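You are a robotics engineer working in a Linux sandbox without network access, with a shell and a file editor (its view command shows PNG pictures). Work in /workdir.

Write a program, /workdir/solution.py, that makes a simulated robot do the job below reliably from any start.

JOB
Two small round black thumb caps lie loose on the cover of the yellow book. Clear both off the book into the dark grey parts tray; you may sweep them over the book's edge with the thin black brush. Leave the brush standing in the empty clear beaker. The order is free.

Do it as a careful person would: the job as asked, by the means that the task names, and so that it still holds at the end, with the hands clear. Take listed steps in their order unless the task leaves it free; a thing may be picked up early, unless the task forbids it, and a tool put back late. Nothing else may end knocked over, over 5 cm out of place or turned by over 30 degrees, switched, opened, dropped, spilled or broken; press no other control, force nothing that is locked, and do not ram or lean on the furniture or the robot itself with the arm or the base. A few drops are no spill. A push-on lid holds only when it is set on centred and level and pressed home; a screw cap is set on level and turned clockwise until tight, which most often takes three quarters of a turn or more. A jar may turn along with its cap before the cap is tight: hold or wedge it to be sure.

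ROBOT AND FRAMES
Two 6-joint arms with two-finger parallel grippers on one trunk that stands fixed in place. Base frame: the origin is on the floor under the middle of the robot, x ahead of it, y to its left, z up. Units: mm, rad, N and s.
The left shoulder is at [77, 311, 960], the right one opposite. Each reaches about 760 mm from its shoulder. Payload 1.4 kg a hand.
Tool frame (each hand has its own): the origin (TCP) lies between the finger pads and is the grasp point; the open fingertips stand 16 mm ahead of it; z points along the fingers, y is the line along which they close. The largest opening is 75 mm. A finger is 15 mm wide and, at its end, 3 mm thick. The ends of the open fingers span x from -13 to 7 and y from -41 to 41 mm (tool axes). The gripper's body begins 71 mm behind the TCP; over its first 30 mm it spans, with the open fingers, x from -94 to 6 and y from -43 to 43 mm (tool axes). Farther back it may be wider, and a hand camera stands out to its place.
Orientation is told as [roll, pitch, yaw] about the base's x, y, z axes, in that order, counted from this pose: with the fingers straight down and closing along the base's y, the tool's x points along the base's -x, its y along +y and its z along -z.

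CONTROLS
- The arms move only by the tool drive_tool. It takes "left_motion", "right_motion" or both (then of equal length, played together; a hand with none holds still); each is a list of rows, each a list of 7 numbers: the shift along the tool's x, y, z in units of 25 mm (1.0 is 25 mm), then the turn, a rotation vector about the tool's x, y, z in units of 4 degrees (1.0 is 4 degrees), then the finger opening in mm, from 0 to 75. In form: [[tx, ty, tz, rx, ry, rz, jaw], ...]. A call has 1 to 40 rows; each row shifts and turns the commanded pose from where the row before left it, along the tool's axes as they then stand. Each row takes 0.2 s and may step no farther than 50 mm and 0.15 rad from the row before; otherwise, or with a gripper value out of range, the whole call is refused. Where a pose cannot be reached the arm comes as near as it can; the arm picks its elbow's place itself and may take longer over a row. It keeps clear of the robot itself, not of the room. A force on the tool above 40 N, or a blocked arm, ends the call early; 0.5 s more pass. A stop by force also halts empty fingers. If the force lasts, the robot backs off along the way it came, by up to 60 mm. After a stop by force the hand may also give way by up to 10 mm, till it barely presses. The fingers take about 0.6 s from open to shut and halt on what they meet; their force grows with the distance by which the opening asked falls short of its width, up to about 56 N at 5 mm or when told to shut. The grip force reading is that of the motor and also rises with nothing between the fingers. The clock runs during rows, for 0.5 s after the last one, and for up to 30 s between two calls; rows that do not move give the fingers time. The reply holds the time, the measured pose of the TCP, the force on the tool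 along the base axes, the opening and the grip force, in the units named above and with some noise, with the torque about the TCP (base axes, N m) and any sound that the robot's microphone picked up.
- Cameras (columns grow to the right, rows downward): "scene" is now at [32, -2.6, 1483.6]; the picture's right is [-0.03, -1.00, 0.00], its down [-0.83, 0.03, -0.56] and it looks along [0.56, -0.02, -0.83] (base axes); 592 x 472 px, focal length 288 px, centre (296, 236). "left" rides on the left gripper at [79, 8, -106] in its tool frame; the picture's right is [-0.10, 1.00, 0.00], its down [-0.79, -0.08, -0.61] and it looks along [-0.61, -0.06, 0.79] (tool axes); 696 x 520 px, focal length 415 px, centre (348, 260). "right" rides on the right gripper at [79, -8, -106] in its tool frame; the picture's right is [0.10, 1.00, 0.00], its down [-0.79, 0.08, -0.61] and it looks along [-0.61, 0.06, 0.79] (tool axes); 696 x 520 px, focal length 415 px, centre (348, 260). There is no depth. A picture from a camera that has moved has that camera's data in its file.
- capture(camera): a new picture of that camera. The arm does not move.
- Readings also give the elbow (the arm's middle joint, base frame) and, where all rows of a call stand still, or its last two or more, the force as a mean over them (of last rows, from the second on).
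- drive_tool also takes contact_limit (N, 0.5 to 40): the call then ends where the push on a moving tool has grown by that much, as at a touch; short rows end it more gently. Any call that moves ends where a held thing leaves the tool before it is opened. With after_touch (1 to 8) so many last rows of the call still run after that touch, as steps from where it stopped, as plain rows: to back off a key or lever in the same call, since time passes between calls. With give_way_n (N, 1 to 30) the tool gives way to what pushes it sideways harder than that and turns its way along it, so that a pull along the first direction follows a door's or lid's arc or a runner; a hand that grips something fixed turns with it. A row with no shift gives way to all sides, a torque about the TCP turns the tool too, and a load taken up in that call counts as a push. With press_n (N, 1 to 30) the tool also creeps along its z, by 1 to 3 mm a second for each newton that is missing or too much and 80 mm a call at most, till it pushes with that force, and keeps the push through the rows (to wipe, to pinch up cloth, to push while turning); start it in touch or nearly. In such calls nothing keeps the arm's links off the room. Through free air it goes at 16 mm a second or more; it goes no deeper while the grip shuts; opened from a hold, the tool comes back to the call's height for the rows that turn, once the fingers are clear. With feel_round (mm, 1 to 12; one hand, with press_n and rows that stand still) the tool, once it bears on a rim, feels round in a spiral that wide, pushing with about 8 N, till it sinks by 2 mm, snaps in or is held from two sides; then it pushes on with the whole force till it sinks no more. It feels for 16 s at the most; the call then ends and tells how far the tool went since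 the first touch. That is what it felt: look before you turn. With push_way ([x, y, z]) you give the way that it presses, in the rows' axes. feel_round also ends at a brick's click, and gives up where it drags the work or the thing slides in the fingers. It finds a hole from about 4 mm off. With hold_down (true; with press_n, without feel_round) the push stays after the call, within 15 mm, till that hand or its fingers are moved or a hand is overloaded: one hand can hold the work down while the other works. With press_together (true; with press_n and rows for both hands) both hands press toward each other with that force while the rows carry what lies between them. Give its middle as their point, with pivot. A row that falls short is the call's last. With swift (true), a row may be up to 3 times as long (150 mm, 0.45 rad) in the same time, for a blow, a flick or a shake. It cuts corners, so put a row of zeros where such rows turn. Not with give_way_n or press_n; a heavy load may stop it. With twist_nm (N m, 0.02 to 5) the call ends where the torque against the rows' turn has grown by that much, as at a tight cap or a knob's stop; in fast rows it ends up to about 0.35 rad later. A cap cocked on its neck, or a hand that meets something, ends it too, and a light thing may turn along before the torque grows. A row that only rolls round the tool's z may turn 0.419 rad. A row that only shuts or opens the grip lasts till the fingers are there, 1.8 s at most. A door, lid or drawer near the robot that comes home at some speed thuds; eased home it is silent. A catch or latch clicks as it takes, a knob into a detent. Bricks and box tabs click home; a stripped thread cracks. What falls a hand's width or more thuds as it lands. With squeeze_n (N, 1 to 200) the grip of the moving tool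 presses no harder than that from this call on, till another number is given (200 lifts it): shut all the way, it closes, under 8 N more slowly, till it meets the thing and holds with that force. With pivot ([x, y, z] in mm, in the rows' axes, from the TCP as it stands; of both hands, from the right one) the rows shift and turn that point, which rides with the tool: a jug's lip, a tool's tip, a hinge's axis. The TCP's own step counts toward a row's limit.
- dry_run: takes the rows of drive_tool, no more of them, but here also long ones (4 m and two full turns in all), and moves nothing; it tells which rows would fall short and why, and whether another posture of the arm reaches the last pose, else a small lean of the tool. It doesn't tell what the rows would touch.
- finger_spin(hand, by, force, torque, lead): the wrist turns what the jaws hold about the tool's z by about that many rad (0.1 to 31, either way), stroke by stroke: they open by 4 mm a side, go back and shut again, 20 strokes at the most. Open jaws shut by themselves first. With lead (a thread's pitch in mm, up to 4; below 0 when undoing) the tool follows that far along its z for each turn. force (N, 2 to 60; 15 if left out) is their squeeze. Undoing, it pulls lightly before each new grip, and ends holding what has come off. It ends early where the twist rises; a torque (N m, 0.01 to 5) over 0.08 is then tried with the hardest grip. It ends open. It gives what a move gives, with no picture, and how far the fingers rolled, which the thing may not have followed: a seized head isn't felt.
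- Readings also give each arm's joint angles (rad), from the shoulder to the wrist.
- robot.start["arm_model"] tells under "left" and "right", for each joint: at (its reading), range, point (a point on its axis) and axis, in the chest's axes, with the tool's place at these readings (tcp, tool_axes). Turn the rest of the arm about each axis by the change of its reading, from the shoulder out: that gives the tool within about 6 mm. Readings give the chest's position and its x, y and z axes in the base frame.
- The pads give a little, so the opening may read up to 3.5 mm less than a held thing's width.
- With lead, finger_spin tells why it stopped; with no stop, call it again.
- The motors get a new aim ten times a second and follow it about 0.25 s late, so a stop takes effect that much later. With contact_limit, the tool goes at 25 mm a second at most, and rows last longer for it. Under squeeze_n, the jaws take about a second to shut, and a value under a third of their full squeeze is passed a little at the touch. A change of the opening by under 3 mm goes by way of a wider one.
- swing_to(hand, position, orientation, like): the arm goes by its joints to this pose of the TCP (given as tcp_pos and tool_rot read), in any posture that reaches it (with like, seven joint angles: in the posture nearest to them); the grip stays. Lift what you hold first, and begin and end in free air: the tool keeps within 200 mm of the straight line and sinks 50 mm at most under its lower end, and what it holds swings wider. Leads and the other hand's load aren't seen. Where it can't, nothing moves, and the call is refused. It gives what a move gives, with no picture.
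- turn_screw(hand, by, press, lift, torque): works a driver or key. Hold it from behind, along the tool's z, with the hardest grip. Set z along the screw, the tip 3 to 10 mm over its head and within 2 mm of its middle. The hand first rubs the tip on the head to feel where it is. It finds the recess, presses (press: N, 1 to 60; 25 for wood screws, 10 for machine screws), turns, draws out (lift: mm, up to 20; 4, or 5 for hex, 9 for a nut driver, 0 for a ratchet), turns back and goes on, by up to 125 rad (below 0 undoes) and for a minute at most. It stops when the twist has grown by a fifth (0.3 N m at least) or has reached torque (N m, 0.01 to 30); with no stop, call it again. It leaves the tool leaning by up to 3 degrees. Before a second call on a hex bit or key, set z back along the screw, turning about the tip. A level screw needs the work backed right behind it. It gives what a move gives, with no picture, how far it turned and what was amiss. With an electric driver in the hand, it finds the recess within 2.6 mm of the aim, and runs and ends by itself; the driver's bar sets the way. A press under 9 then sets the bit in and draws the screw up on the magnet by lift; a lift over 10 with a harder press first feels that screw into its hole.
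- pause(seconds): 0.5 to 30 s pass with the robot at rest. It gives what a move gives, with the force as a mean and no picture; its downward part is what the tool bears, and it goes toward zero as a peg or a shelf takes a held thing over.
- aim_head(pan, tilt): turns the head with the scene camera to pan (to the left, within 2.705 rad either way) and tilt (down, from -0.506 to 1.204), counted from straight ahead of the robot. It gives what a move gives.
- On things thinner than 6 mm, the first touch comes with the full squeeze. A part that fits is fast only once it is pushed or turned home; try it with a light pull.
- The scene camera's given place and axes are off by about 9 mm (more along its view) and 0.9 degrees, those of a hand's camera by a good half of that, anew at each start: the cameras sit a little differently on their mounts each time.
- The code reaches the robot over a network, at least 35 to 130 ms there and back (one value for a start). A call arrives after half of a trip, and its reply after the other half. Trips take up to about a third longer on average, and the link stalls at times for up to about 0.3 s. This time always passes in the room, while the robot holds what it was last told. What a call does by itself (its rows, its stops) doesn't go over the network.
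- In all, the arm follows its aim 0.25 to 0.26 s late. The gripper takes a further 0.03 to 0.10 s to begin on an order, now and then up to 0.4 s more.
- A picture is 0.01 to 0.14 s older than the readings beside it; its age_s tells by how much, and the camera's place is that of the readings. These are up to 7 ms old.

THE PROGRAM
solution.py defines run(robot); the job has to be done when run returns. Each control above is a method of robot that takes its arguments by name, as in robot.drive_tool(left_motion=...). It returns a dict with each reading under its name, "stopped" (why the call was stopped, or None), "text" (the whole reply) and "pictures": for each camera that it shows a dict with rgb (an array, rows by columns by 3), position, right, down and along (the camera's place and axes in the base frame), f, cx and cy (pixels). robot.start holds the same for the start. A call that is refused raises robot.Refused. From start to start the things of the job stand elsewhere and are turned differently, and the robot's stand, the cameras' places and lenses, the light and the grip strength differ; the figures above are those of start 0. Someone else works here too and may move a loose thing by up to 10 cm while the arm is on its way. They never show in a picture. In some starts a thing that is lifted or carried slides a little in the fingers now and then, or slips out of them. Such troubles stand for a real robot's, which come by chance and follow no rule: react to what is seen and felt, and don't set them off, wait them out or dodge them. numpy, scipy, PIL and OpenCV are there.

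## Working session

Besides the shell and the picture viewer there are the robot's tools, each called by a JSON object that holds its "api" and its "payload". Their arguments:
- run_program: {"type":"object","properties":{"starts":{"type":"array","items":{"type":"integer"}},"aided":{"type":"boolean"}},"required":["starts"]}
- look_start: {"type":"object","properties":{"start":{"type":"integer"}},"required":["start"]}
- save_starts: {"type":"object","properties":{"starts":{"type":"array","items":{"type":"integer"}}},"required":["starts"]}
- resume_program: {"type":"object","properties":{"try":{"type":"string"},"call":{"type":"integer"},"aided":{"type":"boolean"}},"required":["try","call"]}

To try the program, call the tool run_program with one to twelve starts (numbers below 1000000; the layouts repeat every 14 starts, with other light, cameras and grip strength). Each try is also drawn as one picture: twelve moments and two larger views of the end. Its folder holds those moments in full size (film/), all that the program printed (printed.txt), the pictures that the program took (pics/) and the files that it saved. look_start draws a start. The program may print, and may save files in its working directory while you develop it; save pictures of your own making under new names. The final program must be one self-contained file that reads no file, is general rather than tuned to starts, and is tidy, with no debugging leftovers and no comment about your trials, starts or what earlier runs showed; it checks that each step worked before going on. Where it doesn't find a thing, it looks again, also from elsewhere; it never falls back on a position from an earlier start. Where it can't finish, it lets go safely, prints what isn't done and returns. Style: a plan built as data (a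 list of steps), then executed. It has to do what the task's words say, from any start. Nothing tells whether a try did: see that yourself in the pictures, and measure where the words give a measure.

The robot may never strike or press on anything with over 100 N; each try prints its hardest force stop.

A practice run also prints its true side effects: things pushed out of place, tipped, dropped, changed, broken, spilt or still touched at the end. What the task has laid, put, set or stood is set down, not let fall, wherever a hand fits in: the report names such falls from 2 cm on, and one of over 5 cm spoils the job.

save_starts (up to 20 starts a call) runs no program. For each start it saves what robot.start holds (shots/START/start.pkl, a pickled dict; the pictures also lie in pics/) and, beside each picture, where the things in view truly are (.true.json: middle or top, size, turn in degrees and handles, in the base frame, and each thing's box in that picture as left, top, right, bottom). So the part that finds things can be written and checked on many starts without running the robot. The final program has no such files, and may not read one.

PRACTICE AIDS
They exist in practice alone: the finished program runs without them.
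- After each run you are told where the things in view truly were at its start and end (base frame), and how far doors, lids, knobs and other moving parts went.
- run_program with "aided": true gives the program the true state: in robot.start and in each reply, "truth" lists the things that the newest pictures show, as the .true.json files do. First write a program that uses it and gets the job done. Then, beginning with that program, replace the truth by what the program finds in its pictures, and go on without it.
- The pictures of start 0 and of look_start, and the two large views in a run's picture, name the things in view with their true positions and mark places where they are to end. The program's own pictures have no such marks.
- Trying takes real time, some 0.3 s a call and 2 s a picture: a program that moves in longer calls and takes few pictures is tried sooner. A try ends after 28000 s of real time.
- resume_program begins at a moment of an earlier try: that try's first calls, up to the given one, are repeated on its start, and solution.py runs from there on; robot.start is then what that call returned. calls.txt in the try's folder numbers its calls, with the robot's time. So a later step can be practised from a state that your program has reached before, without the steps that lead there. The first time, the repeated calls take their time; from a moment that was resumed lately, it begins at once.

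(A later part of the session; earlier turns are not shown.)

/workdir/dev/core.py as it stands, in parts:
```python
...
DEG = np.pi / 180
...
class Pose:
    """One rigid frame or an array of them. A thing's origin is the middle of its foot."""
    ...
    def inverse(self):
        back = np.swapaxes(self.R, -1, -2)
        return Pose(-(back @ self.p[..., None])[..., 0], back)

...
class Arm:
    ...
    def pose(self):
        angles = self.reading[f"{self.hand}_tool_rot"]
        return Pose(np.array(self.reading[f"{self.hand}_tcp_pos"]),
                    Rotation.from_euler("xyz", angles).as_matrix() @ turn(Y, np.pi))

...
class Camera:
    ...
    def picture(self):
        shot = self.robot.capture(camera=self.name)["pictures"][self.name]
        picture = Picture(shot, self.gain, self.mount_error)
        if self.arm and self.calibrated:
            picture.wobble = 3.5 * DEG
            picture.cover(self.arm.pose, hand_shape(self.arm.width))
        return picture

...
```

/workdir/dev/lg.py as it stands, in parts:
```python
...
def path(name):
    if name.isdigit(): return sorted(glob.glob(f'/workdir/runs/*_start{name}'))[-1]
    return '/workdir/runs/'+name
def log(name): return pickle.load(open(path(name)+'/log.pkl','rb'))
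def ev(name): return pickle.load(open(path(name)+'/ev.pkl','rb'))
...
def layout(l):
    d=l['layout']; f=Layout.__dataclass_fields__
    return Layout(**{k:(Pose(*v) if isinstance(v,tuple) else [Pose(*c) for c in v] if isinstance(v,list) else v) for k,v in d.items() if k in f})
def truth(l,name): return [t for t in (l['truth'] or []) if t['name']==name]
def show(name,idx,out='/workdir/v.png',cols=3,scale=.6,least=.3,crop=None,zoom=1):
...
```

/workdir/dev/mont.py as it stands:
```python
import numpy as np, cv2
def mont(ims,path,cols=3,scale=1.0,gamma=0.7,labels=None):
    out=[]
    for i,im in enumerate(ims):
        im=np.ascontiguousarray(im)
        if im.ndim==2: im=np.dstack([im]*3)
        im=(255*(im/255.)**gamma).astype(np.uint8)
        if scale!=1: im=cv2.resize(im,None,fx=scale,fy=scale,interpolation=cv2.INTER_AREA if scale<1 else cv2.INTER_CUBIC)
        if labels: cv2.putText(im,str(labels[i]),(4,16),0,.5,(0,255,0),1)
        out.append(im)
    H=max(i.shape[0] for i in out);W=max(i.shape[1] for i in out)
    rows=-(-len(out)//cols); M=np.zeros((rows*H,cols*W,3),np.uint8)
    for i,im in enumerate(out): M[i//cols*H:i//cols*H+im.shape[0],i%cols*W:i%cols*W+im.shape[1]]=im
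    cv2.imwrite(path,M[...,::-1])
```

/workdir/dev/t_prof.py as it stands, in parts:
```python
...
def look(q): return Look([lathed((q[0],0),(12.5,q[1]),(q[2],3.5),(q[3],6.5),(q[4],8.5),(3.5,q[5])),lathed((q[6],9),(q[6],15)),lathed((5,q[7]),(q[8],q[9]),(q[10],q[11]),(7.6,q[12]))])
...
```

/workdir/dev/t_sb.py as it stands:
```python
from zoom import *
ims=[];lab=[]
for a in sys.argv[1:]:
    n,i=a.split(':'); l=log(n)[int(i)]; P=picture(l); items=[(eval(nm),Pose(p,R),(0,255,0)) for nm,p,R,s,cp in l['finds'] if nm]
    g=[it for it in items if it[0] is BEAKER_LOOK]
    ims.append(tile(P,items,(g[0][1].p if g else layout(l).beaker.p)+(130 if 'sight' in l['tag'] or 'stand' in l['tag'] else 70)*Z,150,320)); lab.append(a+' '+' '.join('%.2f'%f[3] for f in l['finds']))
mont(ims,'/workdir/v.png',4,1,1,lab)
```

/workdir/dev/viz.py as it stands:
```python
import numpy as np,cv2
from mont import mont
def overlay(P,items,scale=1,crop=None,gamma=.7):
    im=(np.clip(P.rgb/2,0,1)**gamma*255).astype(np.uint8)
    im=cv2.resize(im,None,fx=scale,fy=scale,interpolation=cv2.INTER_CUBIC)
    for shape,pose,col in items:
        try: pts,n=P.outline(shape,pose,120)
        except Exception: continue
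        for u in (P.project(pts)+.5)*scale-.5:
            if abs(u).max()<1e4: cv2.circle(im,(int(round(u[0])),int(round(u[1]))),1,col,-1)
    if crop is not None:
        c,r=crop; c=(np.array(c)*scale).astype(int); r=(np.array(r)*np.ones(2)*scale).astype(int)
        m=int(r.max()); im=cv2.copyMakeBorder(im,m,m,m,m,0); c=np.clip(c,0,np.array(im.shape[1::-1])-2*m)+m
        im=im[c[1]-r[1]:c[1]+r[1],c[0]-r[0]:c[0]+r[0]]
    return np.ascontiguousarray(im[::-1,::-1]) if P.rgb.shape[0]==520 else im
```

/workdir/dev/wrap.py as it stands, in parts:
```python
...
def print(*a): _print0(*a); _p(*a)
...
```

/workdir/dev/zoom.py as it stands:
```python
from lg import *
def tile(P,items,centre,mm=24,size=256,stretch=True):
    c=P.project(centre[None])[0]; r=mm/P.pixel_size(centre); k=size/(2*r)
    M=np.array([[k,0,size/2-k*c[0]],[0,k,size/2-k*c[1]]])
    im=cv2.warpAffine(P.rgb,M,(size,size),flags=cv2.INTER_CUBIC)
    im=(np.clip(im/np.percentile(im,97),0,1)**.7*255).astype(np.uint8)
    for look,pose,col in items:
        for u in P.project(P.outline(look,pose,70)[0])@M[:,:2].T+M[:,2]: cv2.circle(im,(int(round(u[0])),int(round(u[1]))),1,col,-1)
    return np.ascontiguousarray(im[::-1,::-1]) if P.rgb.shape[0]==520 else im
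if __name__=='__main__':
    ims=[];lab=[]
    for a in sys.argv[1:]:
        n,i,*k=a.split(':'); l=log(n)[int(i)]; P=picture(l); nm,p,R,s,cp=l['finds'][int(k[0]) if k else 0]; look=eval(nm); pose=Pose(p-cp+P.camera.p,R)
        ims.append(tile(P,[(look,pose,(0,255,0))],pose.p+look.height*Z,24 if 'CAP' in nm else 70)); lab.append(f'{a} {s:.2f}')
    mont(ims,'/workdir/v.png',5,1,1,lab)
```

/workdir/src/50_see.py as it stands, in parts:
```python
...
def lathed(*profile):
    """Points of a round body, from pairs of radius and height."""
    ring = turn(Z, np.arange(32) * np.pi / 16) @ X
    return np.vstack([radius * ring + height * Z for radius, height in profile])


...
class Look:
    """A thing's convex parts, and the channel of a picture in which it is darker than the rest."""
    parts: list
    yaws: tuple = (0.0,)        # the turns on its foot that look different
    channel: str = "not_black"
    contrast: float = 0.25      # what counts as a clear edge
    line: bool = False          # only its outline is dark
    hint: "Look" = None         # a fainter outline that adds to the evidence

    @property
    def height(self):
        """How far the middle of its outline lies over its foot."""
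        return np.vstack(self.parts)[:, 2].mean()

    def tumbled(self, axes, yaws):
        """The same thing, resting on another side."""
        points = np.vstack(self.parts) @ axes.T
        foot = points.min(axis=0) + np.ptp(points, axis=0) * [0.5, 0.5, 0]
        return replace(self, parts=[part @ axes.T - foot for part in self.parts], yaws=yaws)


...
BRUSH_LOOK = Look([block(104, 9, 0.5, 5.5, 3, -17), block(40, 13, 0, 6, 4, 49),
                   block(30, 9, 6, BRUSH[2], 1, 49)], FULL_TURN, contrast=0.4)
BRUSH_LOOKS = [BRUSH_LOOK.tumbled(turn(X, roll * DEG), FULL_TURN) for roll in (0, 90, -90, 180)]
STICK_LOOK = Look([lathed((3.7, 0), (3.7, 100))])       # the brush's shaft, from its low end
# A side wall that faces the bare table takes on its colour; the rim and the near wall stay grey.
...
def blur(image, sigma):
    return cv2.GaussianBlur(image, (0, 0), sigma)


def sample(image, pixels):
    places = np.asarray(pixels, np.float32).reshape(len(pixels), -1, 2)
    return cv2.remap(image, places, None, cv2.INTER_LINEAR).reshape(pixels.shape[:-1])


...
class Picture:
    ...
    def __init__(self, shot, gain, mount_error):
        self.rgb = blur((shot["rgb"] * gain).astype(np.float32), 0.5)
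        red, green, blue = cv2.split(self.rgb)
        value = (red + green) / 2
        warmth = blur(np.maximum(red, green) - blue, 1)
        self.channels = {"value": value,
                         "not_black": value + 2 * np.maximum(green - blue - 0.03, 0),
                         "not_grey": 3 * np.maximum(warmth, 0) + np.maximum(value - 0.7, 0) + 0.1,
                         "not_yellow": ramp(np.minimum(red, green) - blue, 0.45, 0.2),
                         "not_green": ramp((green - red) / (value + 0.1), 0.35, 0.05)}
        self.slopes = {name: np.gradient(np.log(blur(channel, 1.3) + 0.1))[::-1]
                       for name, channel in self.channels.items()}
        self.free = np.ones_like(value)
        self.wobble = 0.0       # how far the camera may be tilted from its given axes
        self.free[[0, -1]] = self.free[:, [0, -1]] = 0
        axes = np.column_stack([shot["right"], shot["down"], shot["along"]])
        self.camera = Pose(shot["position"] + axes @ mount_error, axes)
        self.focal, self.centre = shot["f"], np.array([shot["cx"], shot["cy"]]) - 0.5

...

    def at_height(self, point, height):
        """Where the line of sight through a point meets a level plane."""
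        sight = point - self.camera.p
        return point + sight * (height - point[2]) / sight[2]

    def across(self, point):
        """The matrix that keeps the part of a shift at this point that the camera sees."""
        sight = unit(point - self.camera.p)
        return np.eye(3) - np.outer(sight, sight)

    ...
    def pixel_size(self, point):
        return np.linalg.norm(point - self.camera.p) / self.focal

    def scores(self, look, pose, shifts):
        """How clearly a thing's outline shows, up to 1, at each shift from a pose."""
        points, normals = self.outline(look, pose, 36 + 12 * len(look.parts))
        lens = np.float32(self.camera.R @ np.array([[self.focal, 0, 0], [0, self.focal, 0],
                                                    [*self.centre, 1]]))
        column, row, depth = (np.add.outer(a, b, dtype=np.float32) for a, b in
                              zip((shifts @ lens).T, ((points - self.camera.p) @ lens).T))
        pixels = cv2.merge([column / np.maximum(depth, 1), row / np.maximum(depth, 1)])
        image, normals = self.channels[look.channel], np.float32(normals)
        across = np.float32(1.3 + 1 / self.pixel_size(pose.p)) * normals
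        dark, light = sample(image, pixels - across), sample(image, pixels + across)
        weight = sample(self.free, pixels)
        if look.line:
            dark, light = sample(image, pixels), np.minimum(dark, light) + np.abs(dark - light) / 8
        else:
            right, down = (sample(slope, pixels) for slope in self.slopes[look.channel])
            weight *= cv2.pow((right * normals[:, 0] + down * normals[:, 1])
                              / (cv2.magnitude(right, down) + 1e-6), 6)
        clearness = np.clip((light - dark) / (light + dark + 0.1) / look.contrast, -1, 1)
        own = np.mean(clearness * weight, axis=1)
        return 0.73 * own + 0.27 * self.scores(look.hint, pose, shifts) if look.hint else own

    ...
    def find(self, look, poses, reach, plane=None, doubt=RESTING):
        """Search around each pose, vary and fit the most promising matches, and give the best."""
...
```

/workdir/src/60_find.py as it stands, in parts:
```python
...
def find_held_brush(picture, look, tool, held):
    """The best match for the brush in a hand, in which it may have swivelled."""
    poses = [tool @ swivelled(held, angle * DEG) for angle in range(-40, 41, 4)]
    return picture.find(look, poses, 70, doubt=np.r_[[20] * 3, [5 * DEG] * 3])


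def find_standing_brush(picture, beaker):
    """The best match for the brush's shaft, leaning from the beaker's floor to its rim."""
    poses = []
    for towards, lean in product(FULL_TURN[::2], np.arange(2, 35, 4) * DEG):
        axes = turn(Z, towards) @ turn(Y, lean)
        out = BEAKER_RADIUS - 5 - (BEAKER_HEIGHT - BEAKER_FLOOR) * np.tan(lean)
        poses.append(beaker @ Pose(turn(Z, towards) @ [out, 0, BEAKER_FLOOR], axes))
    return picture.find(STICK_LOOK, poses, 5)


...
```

View /workdir/v.png

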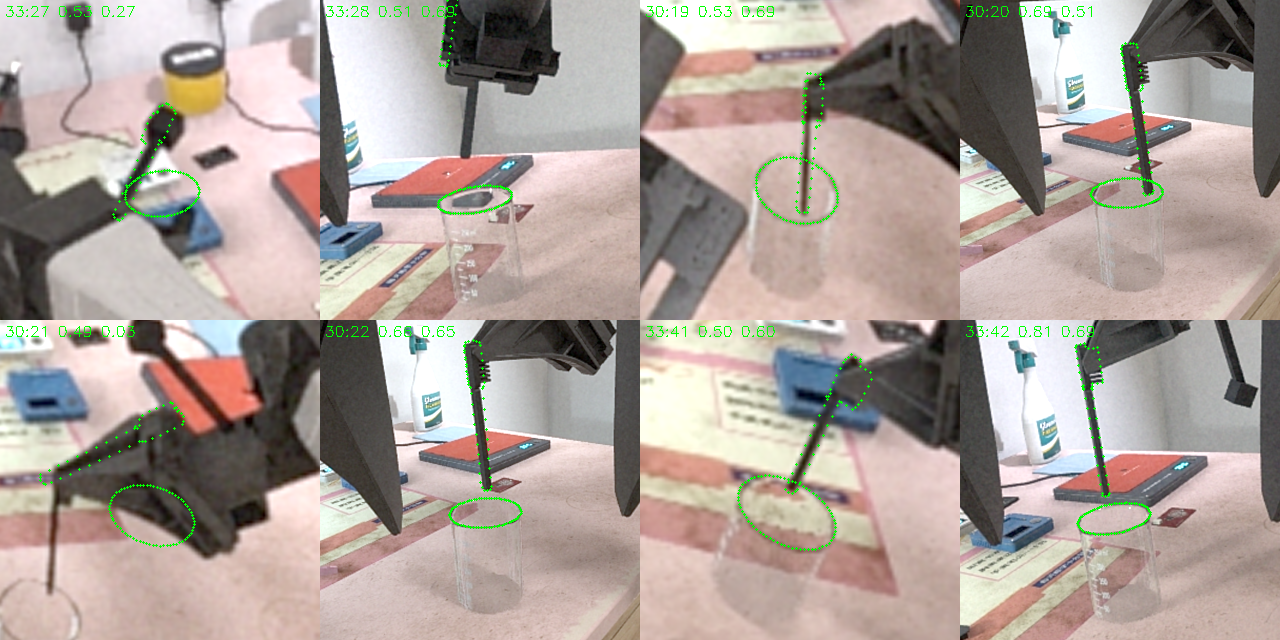

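```bash
cd /workdir && echo == 36; ./py dev/tr.py 36 18 50; echo == 41; ./py dev/tr.py 41 14 24; echo == 43; ./py dev/tr.py 43 18 36; cat > dev/t_bk.py <<'E'
from lg import *
for n in sys.argv[2:]:
    last=None
    for i,l in enumerate(log(n)):
        t=truth(l,sys.argv[1])
        if t:
            p=np.array(t[0].get('top',t[0].get('centre')))
            if last is None or np.abs(p-last).max()>1.1: print(n,i,l['tag'],l['call'],p)
            last=p
E
./py dev/t_bk.py beaker 36 41
```

```text
== 36
18 #58 survey s <> G.74(597,-135,730) b.85(499,-204,731) Bk.94 T.78(591,71,744) N.25
19 #59 brush_in_b s <492,-197,758^0> G.67(596,-137,733) st.28(641,-136,713)
20 #61 take_brush r <492,-197,758^0> b0.93(495,-193,751)
21 #63 take_brush r <492,-197,758^0> b0.40(489,-222,744)
   Setback on the way to 'brush standing in the beaker': the fingers missed
   [144s #70] recover
22 #75 survey s <> G.58(588,-140,740) b.83(532,-162,730) Bk.95 T.76(585,68,749) N.29
23 #76 brush_in_b s <526,-153,758^0> G.54(590,-139,738) st.47(625,-148,719)
24 #78 brush_in_b r <526,-153,758^0> G.59(587,-123,751) st.22(580,-154,743)
25 #81 brush_in_b l <526,-153,758^0> G.66(579,-151,756) st.16(589,-129,763)
26 #84 take_brush r <526,-153,758^0> b0.93(529,-148,753)
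   Setback on the way to 'brush standing in the beaker': no hand can take the brush to its place
   [187s #84] recover
27 #87 survey s <> G.60(588,-138,730) b.83(530,-162,730) Bk.92 T.79(587,69,744) N.26
28 #88 brush_in_b s <526,-153,758^0> G.58(584,-137,733) st.25(583,-108,757)
29 #90 brush_in_b r <526,-153,758^0> G.52(587,-123,752) st.23(581,-153,743)
30 #93 brush_in_b l <526,-153,758^0> G.62(581,-153,756) st.16(586,-156,766)
31 #96 take_brush r <526,-153,758^0> b0.92(530,-148,752)
32 #98 take_brush r <526,-153,758^0> b0.69(525,-161,758)
   width 8.9 right tool [ 518.9 -201.6  767.5] tilt 35 cost 2.4
33 #109 sight_brus s <569,-135,943^90> b0.58(532,-125,968) G.63(581,-140,748)
34 #110 sight_brus l <569,-135,943^90> b0.60(560,-128,953) G.74(596,-156,760)
   -> (array([-15.7,   4. ,  -2.5]), 0)
35 #113 sight_brus s <585,-138,944^90> b0.61(596,-140,919) G.69(592,-141,737)
36 #114 sight_brus l <585,-138,944^90> b0.60(574,-129,958) G.70(596,-157,760)
   -> (array([-0.9, -0.1, -0.4]), 0)
37 #116 sight_brus s <592,-137,839^91> b0.60(555,-128,869) G.51(610,-145,718)
38 #117 sight_brus l <592,-137,839^91> b0.78(582,-129,856) G.59(595,-156,759)
   -> (array([ 0.8, -0.1,  2. ]), 0)
   [281s #118] release
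39 #125 survey s <> G.42(584,-140,740) b.54(717,-260,794) Bk.92 T.81(586,68,745) N.25
40 #126 brush_in_b s <586,-156,819^108> G.44(585,-140,743) st.75(556,-132,803)
41 #128 brush_in_b r <586,-156,819^108> G.64(601,-127,752) st.62(582,-136,787)
   -> True
42 #130 caps_in_tr r <598,63,764 560,73,764> T.73(586,89,767) IN1.00(553,65,764) IN1.00(588,52,764)
   -> True
   Done: cameras calibrated
   Done: both thumb caps in the tray
   Done: brush standing in the beaker
   Done: hands clear
== 41
14 #48 caps_in_tr l <607,34,764 642,21,764> T.73(629,32,752) IN1.00(645,24,760) IN1.00(608,39,760)
   -> True
15 #51 survey s <> G.70(641,-278,736) b.90(605,-73,725) Bk.91 T.82(652,29,747) N.28
16 #52 brush_in_b s <578,-74,758^0> G.72(637,-276,740) st.20(595,-235,786)
17 #54 take_brush r <578,-74,758^0> b0.83(586,-69,759)
18 #56 take_brush r <578,-74,758^0> b0.85(574,-66,766)
   width 9.9 right tool [546.2 -63.8 773.6] tilt 35 cost 0.3
19 #67 sight_brus s <618,-254,956^81> b0.44(628,-239,958) G.69(638,-277,738)
20 #68 sight_brus l <618,-254,956^81> b0.71(615,-232,944) G.65(612,-268,736)
   -> (array([10. , 14.3,  5.1]), -4)
21 #70 sight_brus s <608,-267,949^81> b0.45(632,-257,936) G.66(635,-276,738)
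22 #71 sight_brus l <608,-267,949^81> b0.65(619,-262,934) G.68(612,-268,736)
   -> (array([-1. ,  2.5,  6.2]), -4)
23 #73 sight_brus s <611,-274,839^81> b0.50(605,-252,862) G.47(620,-271,754)
24 #74 sight_brus l <611,-274,839^81> b0.64(608,-251,831) G.44(607,-260,739)
   -> (array([-0.5,  2.1,  0.8]), -4)
   [162s #75] release
== 43
18 #62 set_cap_in l <647,67,764 590,82,818^4> T.64(630,76,758)
   [115s #66] release
19 #71 caps_in_tr l <647,67,764 608,74,764> T.72(631,84,758) IN1.00(607,74,760) IN1.00(648,68,760)
   -> True
20 #74 survey s <> G.61(630,-270,750) b.89(527,-103,747) Bk.89 T.79(637,61,746) N.25
21 #75 brush_in_b s <532,-89,758^0> G.61(630,-273,746) st.22(620,-235,800)
22 #77 take_brush r <532,-89,758^0> b0.87(527,-81,747)
23 #79 take_brush r <532,-89,758^0> b0.87(530,-86,755)
   width 12.7 right tool [ 489.6 -103.2  768. ] tilt 36 cost 0.3
   Setback on the way to 'brush standing in the beaker': stopped in row 14 (right hand): the held thing left the tool; the commanded pose is now the measured one
   [163s #86] recover
   [163s #86] put_back
   [163s #86] release
24 #92 survey s <> G.68(627,-267,756) b.89(528,-81,730) Bk.92 T.77(631,68,748) N.27
25 #93 brush_in_b s <528,-71,758^0> G.66(627,-266,752) st.20(616,-233,807)
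26 #95 take_brush r <528,-71,758^0> b0.86(526,-59,754)
27 #97 take_brush r <528,-71,758^0> b0.87(520,-67,754)
   width 12.7 right tool [474.4 -64.3 765.8] tilt 41 cost 0.4
28 #111 sight_brus s <626,-254,931^91> b0.41(640,-281,954) G.67(628,-267,749)
29 #112 sight_brus l <626,-254,931^91> b0.74(643,-240,920) G.47(650,-261,733)
   -> (array([20. , 10.5,  1.9]), 23)
30 #116 sight_brus s <613,-274,937^70> b0.54(586,-270,949) G.67(622,-264,760)
31 #117 sight_brus l <613,-274,937^70> b0.68(629,-260,925) G.43(650,-260,733)
   -> (array([-19.7, -34.9,  -1.2]), -25)
32 #122 sight_brus s <628,-252,931^92> b0.40(606,-260,987) G.62(616,-265,761)
33 #123 sight_brus l <628,-252,931^92> b0.74(645,-239,920) G.44(648,-258,734)
   -> (array([14.9, 25.1,  6.5]), 29)
34 #129 sight_brus s <611,-278,941^66> b0.60(614,-286,920) G.73(630,-268,752)
35 #130 sight_brus l <611,-278,944^66> b0.69(632,-269,930) G.45(644,-254,736)
   -> (array([-22. , -44.5,   2.7]), -29)
36 #134 sight_brus s <628,-253,934^92> b0.41(634,-262,918) G.69(624,-266,755)
36 0 calibrate_cameras 4 [ 577. -128.  754.]
36 33 sight_brush 109 [ 594. -133.  754.]
41 1 calibrate_cameras 4 [ 613. -279.  754.]
41 25 survey 82 [ 608. -275.  754.]
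```

```bash
cd /workdir && ./py dev/tr.py 43 37 46; ./py dev/t_sb.py 43:28 43:29 43:30 43:31 43:32 43:33 41:23 41:24; cat > dev/t_ev.py <<'E'
from lg import *
n,lo,hi=sys.argv[1],int(sys.argv[2]),int(sys.argv[3])
for e in ev(n):
    if lo<=e['n']<=hi: print(e['n'],'%.0f'%e['t'],e['hand'][0],e['rows'],np.round(e['pos']),np.array(e['force']),e['width'],'/'.join(e['where'][-5:-1]))
E
./py dev/t_ev.py 36 97 109;  ./py dev/t_ev.py 41 72 82; ls runs/014_start36/film
```

```text
37 #135 sight_brus l <628,-253,934^92> b0.75(647,-242,922) G.42(646,-256,736)
   -> (array([-2.3, 12. , -6.8]), -1)
38 #137 sight_brus s <629,-265,941^92> b0.41(634,-273,924) G.65(625,-266,755)
39 #138 sight_brus l <629,-265,942^92> b0.74(647,-252,931) G.44(641,-252,738)
   -> (array([ 0.6,  1.1, -2.5]), -1)
40 #141 sight_brus s <636,-266,835^92> b0.42(622,-267,836) G.50(622,-265,749)
41 #142 sight_brus l <636,-266,835^92> b0.67(644,-250,824) G.41(654,-264,730)
   -> (array([-1.8, -1. , -0.7]), 0)
   [274s #143] release
42 #150 survey s <> G.27(622,-269,763) b.72(621,-286,798) Bk.92 T.76(633,68,746) N.27
43 #152 survey s <> G.37(628,-277,753)
44 #153 brush_in_b s <619,-272,815^113> G.44(632,-279,749) st.77(585,-242,791)
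45 #155 brush_in_b r <619,-272,815^113> G.45(637,-247,753) st.73(668,-241,754)
   -> True
46 #157 caps_in_tr r <647,67,764 608,74,764> T.74(629,92,763) IN1.00(596,62,764) IN1.00(634,55,764)
   -> True
   Done: cameras calibrated
   Done: both thumb caps in the tray
   Done: brush standing in the beaker
   Done: hands clear
97 231 r 21 [ 501. -211.  832.] [0.2 0.5 1.2] 36.0 carry_out/take_brush/travel/follow
99 233 r 4 [ 511. -202.  803.] [-5.6 -0.5  0.7] 36.0 carry_out/take_brush/slide/follow
100 235 r 7 [ 513. -201.  785.] [-0.9 -1.4  1. ] 36.0 take_brush/settle/slide/follow
101 237 r 6 [ 513. -201.  768.] [-0.8 -1.1  3.4] 36.0 take_brush/touch_down/slide/follow
102 238 r 3 [ 513. -201.  768.] [-4.9 -0.4  4.3] 36.0 take_brush/touch_down/slide/follow
103 239 r 2 [ 519. -202.  768.] [-3.2  0.   3.8] 8.9 carry_out/take_brush/grasp/set_fingers
104 242 r 12 [ 517. -202.  790.] [ 0.3 -0.6 -3. ] 8.9 take_brush/grasp/slide/follow
105 252 r 40 [ 504. -158.  949.] [-1.2 -0.7 -1. ] 8.9 stand_brush_in_beaker/line_up_brush/travel/follow
106 259 r 35 [ 562. -141.  993.] [ 1.3  0.4 -0.7] 8.9 stand_brush_in_beaker/line_up_brush/travel/follow
107 264 l 17 [468.  65. 984.] [-2.5  1.8 -1.2] 74.4 line_up_brush/aim_hand/travel/follow
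108 265 r 5 [ 560. -140.  996.] [-2.6  0.3 -1. ] 8.9 line_up_brush/settle/slide/follow
72 159 r 30 [ 607. -284.  876.] [-2.   1.2  1. ] 9.8 stand_brush_in_beaker/settle/slide/follow
75 162 r 5 [ 608. -283.  867.] [ 7.1 -4.2  2.6] 9.8 carry_out/stand_brush_in_beaker/slide/follow
76 164 r 2 [ 608. -282.  869.] [ 0.2 -0.2  0.7] 30.8 carry_out/stand_brush_in_beaker/release/set_fingers
77 166 r 9 [ 598. -303.  946.] [ 0.9  0.2 -2.1] 30.8 stand_brush_in_beaker/release/slide/follow
78 171 l 21 [ 281.  451. 1003.] [2.5 0.5 0.9] 74.9 park_both/park/travel/follow
79 177 r 26 [ 280. -449. 1003.] [ 2.2 -0.2  1.8] 30.8 park_both/park/travel/follow
80 178 r 2 [ 279. -449. 1003.] [ 2.1 -1.1  1.6] 74.8 survey/park_both/park/set_fingers
00_0s.png
01_22s.png
02_44s.png
03_63s.png
04_86s.png
05_114s.png
06_141s.png
07_173s.png
08_201s.png
09_252s.png
10_278s.png
11_318s.png
```

View /workdir/v.png

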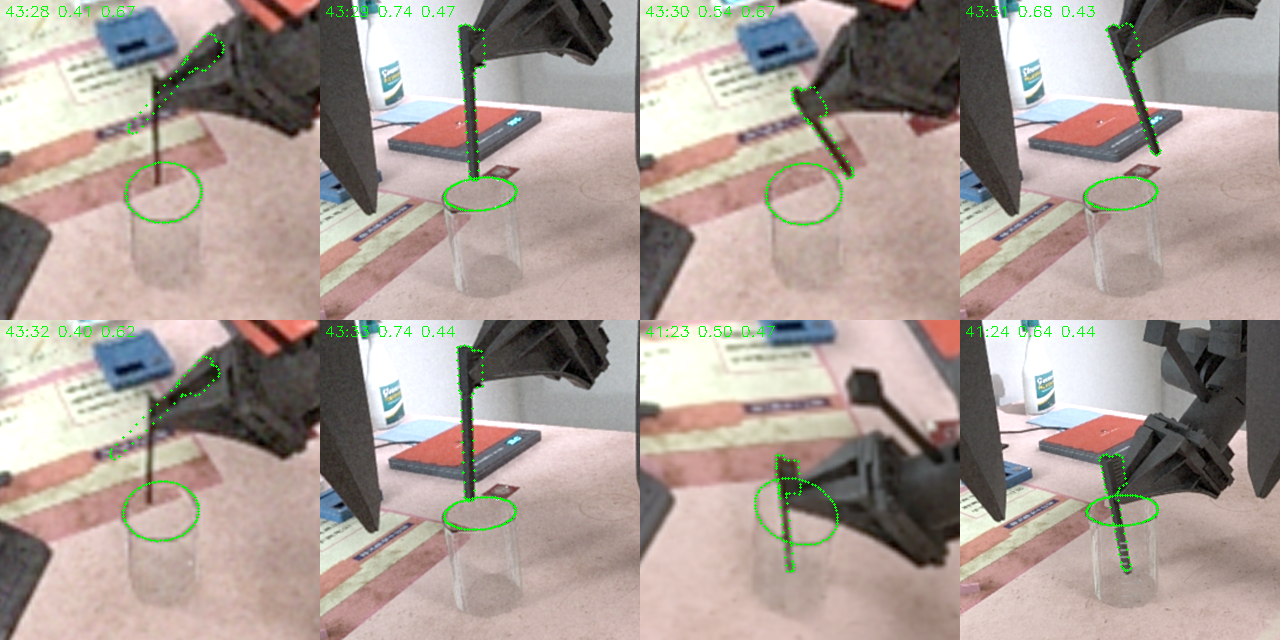

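```bash
cd /workdir && sed -n 100,110p runs/014_start36/calls.txt | cut -c1-300; ls runs/014_start36; cat > /tmp/a.py <<'E'
from lg import *
L=log('36')
for i in (31,32,33): l=layout(L[i]); print(i,l.beaker.p,l.brush and l.brush.p,l.beaker_filled,l.table, truth(L[i],'beaker'), truth(L[i],'antistatic brush'))
show('36',[31,32],scale=.9)
E
./py /tmp/a.py
```

```text
100 235.2 s drive_tool
101 237.0 s drive_tool
102 238.2 s drive_tool
103 239.4 s drive_tool
104 242.4 s drive_tool
105 251.7 s drive_tool
106 259.3 s drive_tool
107 263.6 s drive_tool
108 265.2 s drive_tool
109 265.3 s capture
110 265.8 s capture
calls.txt
ev.pkl
film
film.png
log.pkl
pics
printed.txt
solution.py
trace.txt
31 [ 567.3 -133.7  750. ] [ 516.9 -157.7  750. ] False 750.0 [{'name': 'beaker', 'top': [577.0, -128.0, 754.0], 'size': [47.0, 47.0], 'yaw': 142.0}] [{'name': 'antistatic brush', 'centre': [526.0, -153.0, 758.0], 'size': [138.0, 14.0, 17.0], 'yaw': 73.0, 'tilt': 0, 'foot_top_z': [750.0, 767.0]}]
32 [ 567.3 -133.7  750. ] [ 516.9 -157.7  750. ] False 750.0 [{'name': 'beaker', 'top': [577.0, -128.0, 754.0], 'size': [47.0, 47.0], 'yaw': 142.0}] [{'name': 'antistatic brush', 'centre': [526.0, -153.0, 758.0], 'size': [138.0, 14.0, 17.0], 'yaw': 73.0, 'tilt': 0, 'foot_top_z': [750.0, 767.0]}]
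33 [ 578.2 -126.6  751.2] None False 751.247794985417 [{'name': 'beaker', 'top': [594.0, -133.0, 754.0], 'size': [47.0, 47.0], 'yaw': 141.0}] [{'name': 'antistatic brush', 'centre': [569.0, -135.0, 943.0], 'size': [138.0, 14.0, 17.0], 'yaw': -1.0, 'tilt': 90, 'foot_top_z': [873.0, 1012.0]}]
```

View /workdir/v.png

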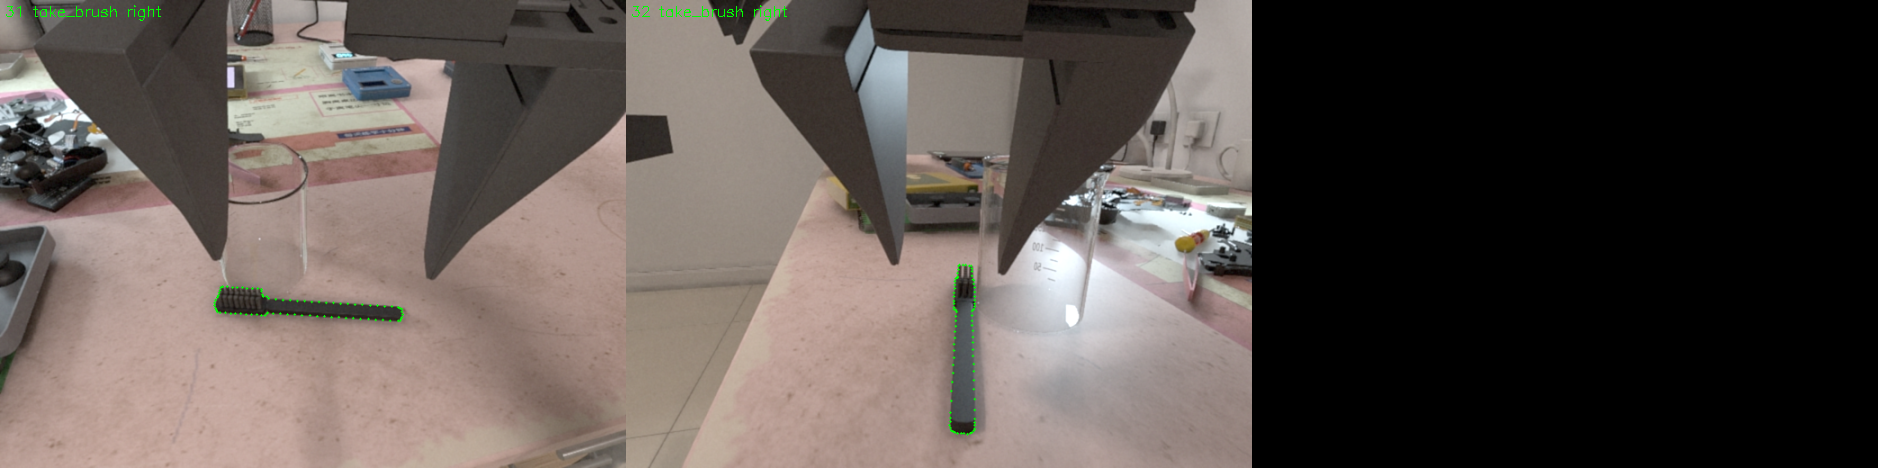

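```bash
cd /workdir && cat > dev/ed.py <<'E'
def sub(f,a,b):
    f='/workdir/src/'+f; s=open(f).read(); assert s.count(a)==1,(f,a,s.count(a)); open(f,'w').write(s.replace(a,b))
E
./py - <<'E'
from ed import sub
sub('50_see.py','''    line: bool = False          # only its outline is dark
''','''    line: bool = False          # only its outline is dark
    slim: bool = False          # an edge counts only together with the one opposite
''')
sub('50_see.py','''        across = np.float32(1.3 + 1 / self.pixel_size(pose.p)) * normals
        dark, light = sample(image, pixels - across), sample(image, pixels + across)
''','''        outer = np.float32(1.3 + 1 / self.pixel_size(pose.p))
        inner = min(outer, np.float32(2.5 / self.pixel_size(pose.p))) if look.slim else outer
        dark, light = (sample(image, pixels + step * normals) for step in (-inner, outer))
''')
sub('50_see.py','''        clearness = np.clip((light - dark) / (light + dark + 0.1) / look.contrast, -1, 1)
        own = np.mean(clearness * weight, axis=1)
''','''        evidence = weight * np.clip((light - dark) / (light + dark + 0.1) / look.contrast, -1, 1)
        own = evidence.mean(axis=1)
        if look.slim:
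            own -= np.linalg.norm(evidence @ normals, axis=1) / len(normals)
''')
sub('50_see.py','''STICK_LOOK = Look([lathed((3.7, 0), (3.7, 100))])       # the brush's shaft, from its low end''','''STICK_LOOK = Look([lathed((3.7, 0), (3.7, 100))], slim=True)    # the brush, from its low end up''')
sub('60_find.py','''    return picture.find(look, poses, 70, doubt=np.r_[[20] * 3, [5 * DEG] * 3])''',
'''    reach = 40 + picture.wobble * np.linalg.norm(tool.p - picture.camera.p)
    return picture.find(replace(look, slim=True, contrast=0.3), poses, reach,
                        doubt=np.r_[[20] * 3, [5 * DEG] * 3])''')
E
./mk; cat > dev/t_held.py <<'E'
from zoom import *
import glob
from multiprocessing import Pool
def one(a):
    n,i=a; l=log(n)[i]; P=picture(l); h,t,c=l['grip']; held=Pose(*t).inverse()@Pose(*c); tool=Pose(*l['arms'][h][:2])
    m=find_held_brush(P,BRUSH_LOOK,tool,held); tr=truth(l,'antistatic brush'); 
    nm,p,R,s,cp=l['finds'][0]
    d=np.linalg.norm(P.across(p)@(m.pose.p-p)); off=np.linalg.norm(P.across(tool.p)@((m.pose@held.inverse()).p-tool.p))
    e=np.linalg.norm(P.across(p)@(m.pose.p+8*m.pose.R[:,2]-tr[0]['centre'])) if tr else -1
    return n,i,l['cam'],s,m.score,d,off,e,tile(P,[(BRUSH_LOOK,m.pose,(0,255,0))],tool.p-50*Z,110,200)
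if __name__=='__main__':
    jobs=[(os.path.basename(d),i) for pat in sys.argv[1:] for d in sorted(glob.glob('/workdir/runs/'+pat)) for i,l in enumerate(log(os.path.basename(d))) if l['tag']=='sight_brush']
    R=Pool(2).map(one,jobs)
    for cam in ('scene','left'): print(cam,np.sort([round(r[4]*100) for r in R if r[2]==cam]),'off',np.percentile([r[6] for r in R if r[2]==cam],[50,90,100]))
    R=sorted(R,key=lambda r:r[4]-(r[5]>6))[:18]
    mont([r[-1] for r in R],'/workdir/v.png',6,1,1,[f'{r[0][9:]}:{r[1]} {r[3]:.2f}>{r[4]:.2f}' for r in R])
E
time ./py dev/t_held.py '013*' '014*'
```

```text
scene [18 26 26 28 28 28 30 31 31 32 33 33 34 35 35 38 39 40 41 41 41 42 42 42 42 43 43 44 44 46 46 47 47 47 47 48 49 49] off [15.7 42.7 48.7]
left [40 50 50 50 51 52 52 52 52 52 53 54 54 54 55 56 56 58 58 58 60 60 61 62 62 63 64 64 64 65 66 66 67 68 68 69 73 75] off [16.5 34.7 45.5]
real	0m17.264s
user	0m29.689s
sys	0m2.715s
```

View /workdir/v.png

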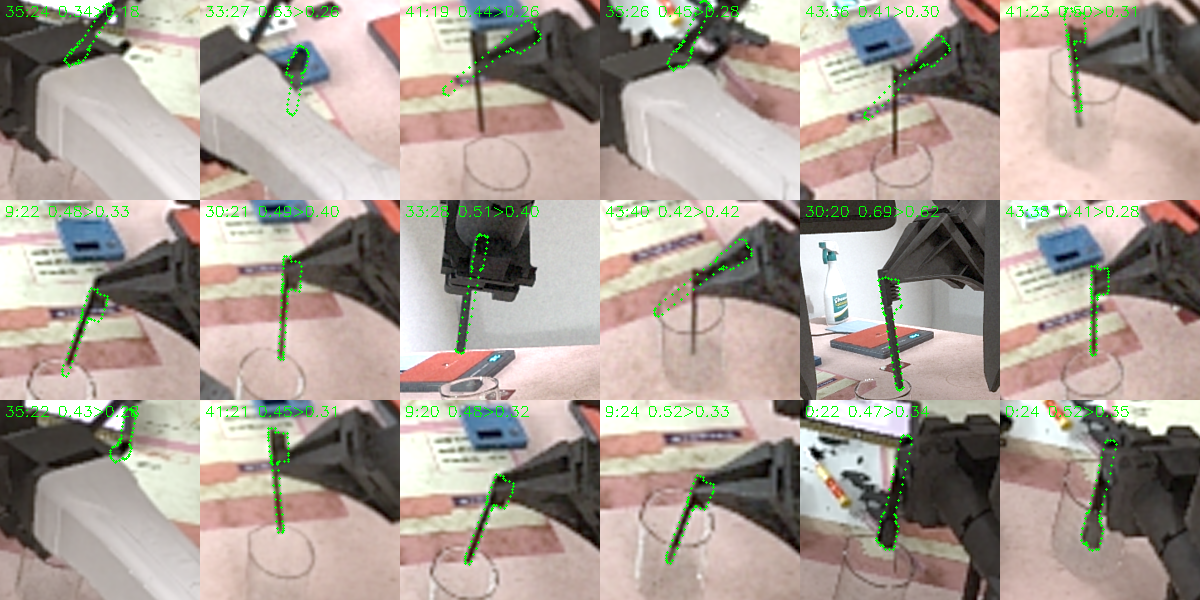

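```bash
cd /workdir && ./py - <<'E'
from ed import sub
sub('50_see.py','''        self.slopes = {name: np.gradient(np.log(blur(channel, 1.3) + 0.1))[::-1]
                       for name, channel in self.channels.items()}
''','''        self.slopes = {name: slopes(channel) for name, channel in self.channels.items()}
''')
sub('50_see.py','''def sample(image, pixels):''','''def slopes(image):
    return np.gradient(np.log(blur(image, 1.3) + 0.1))[::-1]


def sample(image, pixels):''')
sub('50_see.py','''    def at_height(self, point, height):''','''    def single_out_slim(self, point):
        """Make a channel in which only things as slim as the brush are dark, around a point."""
        disc = cv2.getStructuringElement(cv2.MORPH_ELLIPSE, [int(22 / self.pixel_size(point)) | 1] * 2)
        value = self.channels["not_black"] + 0.15
        self.channels["slim"] = value / cv2.morphologyEx(value, cv2.MORPH_CLOSE, disc)
        self.slopes["slim"] = slopes(self.channels["slim"])

    def at_height(self, point, height):''')
sub('50_see.py','''    slim: bool = False          # an edge counts only together with the one opposite
''','')
sub('50_see.py','''        inner = min(outer, np.float32(2.5 / self.pixel_size(pose.p))) if look.slim else outer
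''','''        inner = outer - np.float32(0.7 * (look.channel == "slim"))
''')
sub('50_see.py','''        evidence = weight * np.clip((light - dark) / (light + dark + 0.1) / look.contrast, -1, 1)
        own = evidence.mean(axis=1)
        if look.slim:
            own -= np.linalg.norm(evidence @ normals, axis=1) / len(normals)
''','''        clearness = np.clip((light - dark) / (light + dark + 0.1) / look.contrast, -1, 1)
        own = np.mean(clearness * weight, axis=1)
''')
sub('50_see.py','''STICK_LOOK = Look([lathed((3.7, 0), (3.7, 100))], slim=True)    # the brush, from its low end up''','''STICK_LOOK = Look([lathed((3.7, 0), (3.7, 100))], channel="slim")   # the brush from its low end up''')
sub('60_find.py','''    return picture.find(replace(look, slim=True, contrast=0.3), poses, reach,
''','''    picture.single_out_slim(tool.p)
    return picture.find(replace(STICK_LOOK, parts=look.parts), poses, reach,
''')
sub('60_find.py','''    return picture.find(STICK_LOOK, poses, 5)''','''    picture.single_out_slim(beaker.p)
    return picture.find(STICK_LOOK, poses, 5)''')
E
./mk; time ./py dev/t_held.py '013*' '014*'
```

```text
scene [32 38 38 39 40 40 42 42 42 43 43 43 44 44 45 46 47 47 47 48 48 49 49 49 50 51 51 51 52 53 54 55 55 57 58 64 66 69] off [17.4 34.3 60.7]
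left [49 49 50 58 59 61 61 62 63 63 63 64 64 65 65 65 66 66 67 67 68 68 68 69 69 70 70 70 71 71 72 72 73 74 75 76 77 80] off [22.6 37.3 66.8]
real	0m14.779s
user	0m26.557s
sys	0m1.967s
```

View /workdir/v.png

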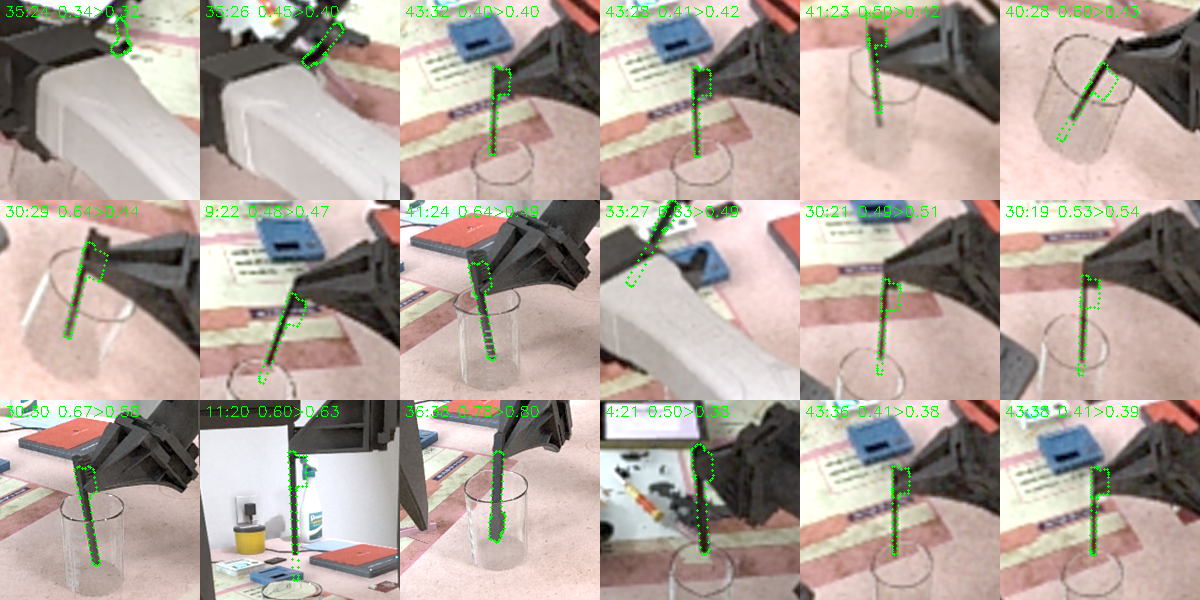

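```bash
cd /workdir && ./py - <<'E'
from ed import sub
sub('60_find.py','''    picture.single_out_slim(tool.p)
    return picture.find(replace(STICK_LOOK, parts=look.parts), poses, reach,
''','''    free_end = np.sign(held.p @ held.R[:, 0])
    parts = [part + np.outer(np.maximum(-35 - free_end * part[:, 0], 0), free_end * X)
             for part in look.parts if max(free_end * part[:, 0]) > 0]
    picture.single_out_slim(tool.p)
    return picture.find(replace(STICK_LOOK, parts=parts), poses, reach,
''')
E
./mk; time ./py dev/t_held.py '013*' '014*'
```

```text
scene [43 47 49 49 50 52 54 57 58 59 60 61 64 65 66 66 68 68 69 71 72 72 73 75 76 77 77 78 79 79 79 79 80 80 83 83 86 91] off [14.8 34.6 49.9]
left [64 72 73 74 75 77 77 79 79 79 79 79 79 80 80 80 80 81 81 81 82 82 82 82 83 83 84 84 85 86 86 86 86 87 87 88 89 92] off [21.7 40.2 41.5]
real	0m15.243s
user	0m25.669s
sys	0m2.798s
```

View /workdir/v.png

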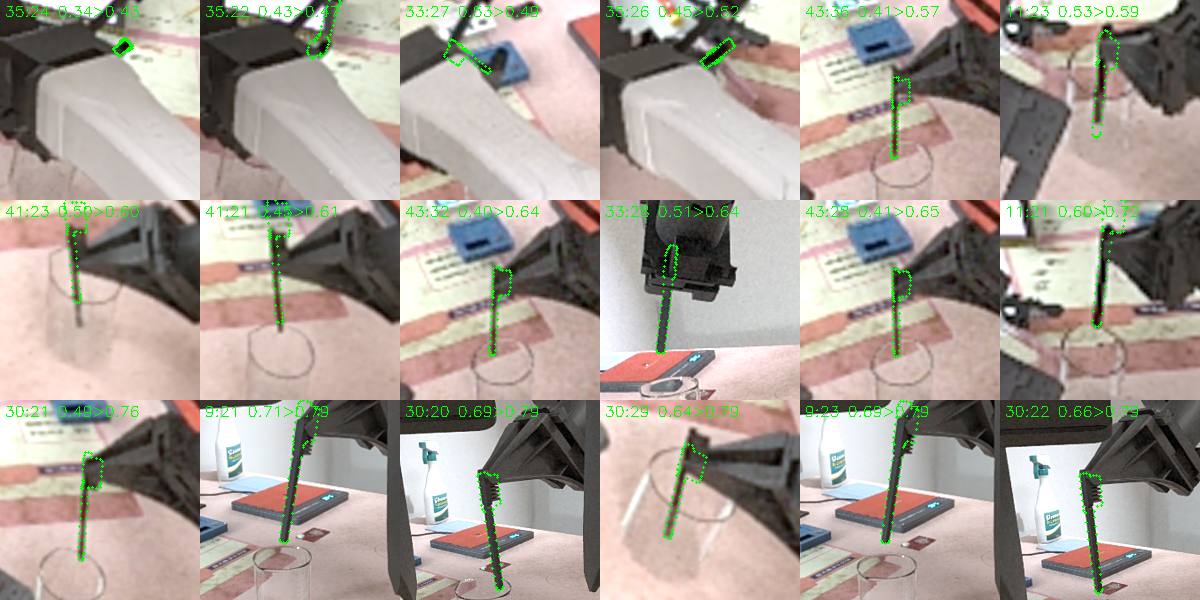

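```bash
cd /workdir && cat > dev/multi.py <<'E'
from lg import *
ims=[];lab=[]
for a in sys.argv[2:]:
    n,i=a.split(':'); l=log(n)[int(i)]; P=picture(l)
    ims.append(overlay(P,[(eval(nm),Pose(p-cp+P.camera.p,R),(0,255,0)) for nm,p,R,s,cp in l['finds'] if nm and s>.2],1,None)); lab.append(a)
mont(ims,'/workdir/v.png',3,float(sys.argv[1]),1,lab)
E
./py dev/multi.py .6 36:21 4:18 0:21 30:17 30:18 41:18; ./py dev/t_ev.py 36 62 71
```

```text
62 133 r 19 [ 483. -248.  829.] [-1.9  0.1  1.4] 36.0 carry_out/take_brush/travel/follow
64 135 r 4 [ 482. -271.  804.] [ 3.1 -0.5  1.1] 36.0 carry_out/take_brush/slide/follow
65 137 r 6 [ 483. -273.  785.] [-1.   1.   1.8] 36.0 take_brush/settle/slide/follow
66 138 r 6 [ 483. -271.  767.] [-1.   0.1  1.8] 36.0 take_brush/touch_down/slide/follow
67 140 r 3 [ 483. -272.  767.] [-4.3  1.6  3.5] 36.0 take_brush/touch_down/slide/follow
68 141 r 5 [ 483. -271.  766.] [-4.6 -0.3  6.5] 35.8 take_brush/touch_down/slide/follow
69 142 r 2 [ 489. -271.  766.] [-2.8  0.2  5.8] 0.0 carry_out/take_brush/grasp/set_fingers
70 144 r 2 [ 482. -271.  767.] [ 0.3 -0.8  1.3] 25.0 carry_out/take_brush/grasp/set_fingers
71 147 r 10 [ 481. -270.  877.] [-1.2 -0.1 -1.6] 25.0 recover/rise/slide/follow
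```

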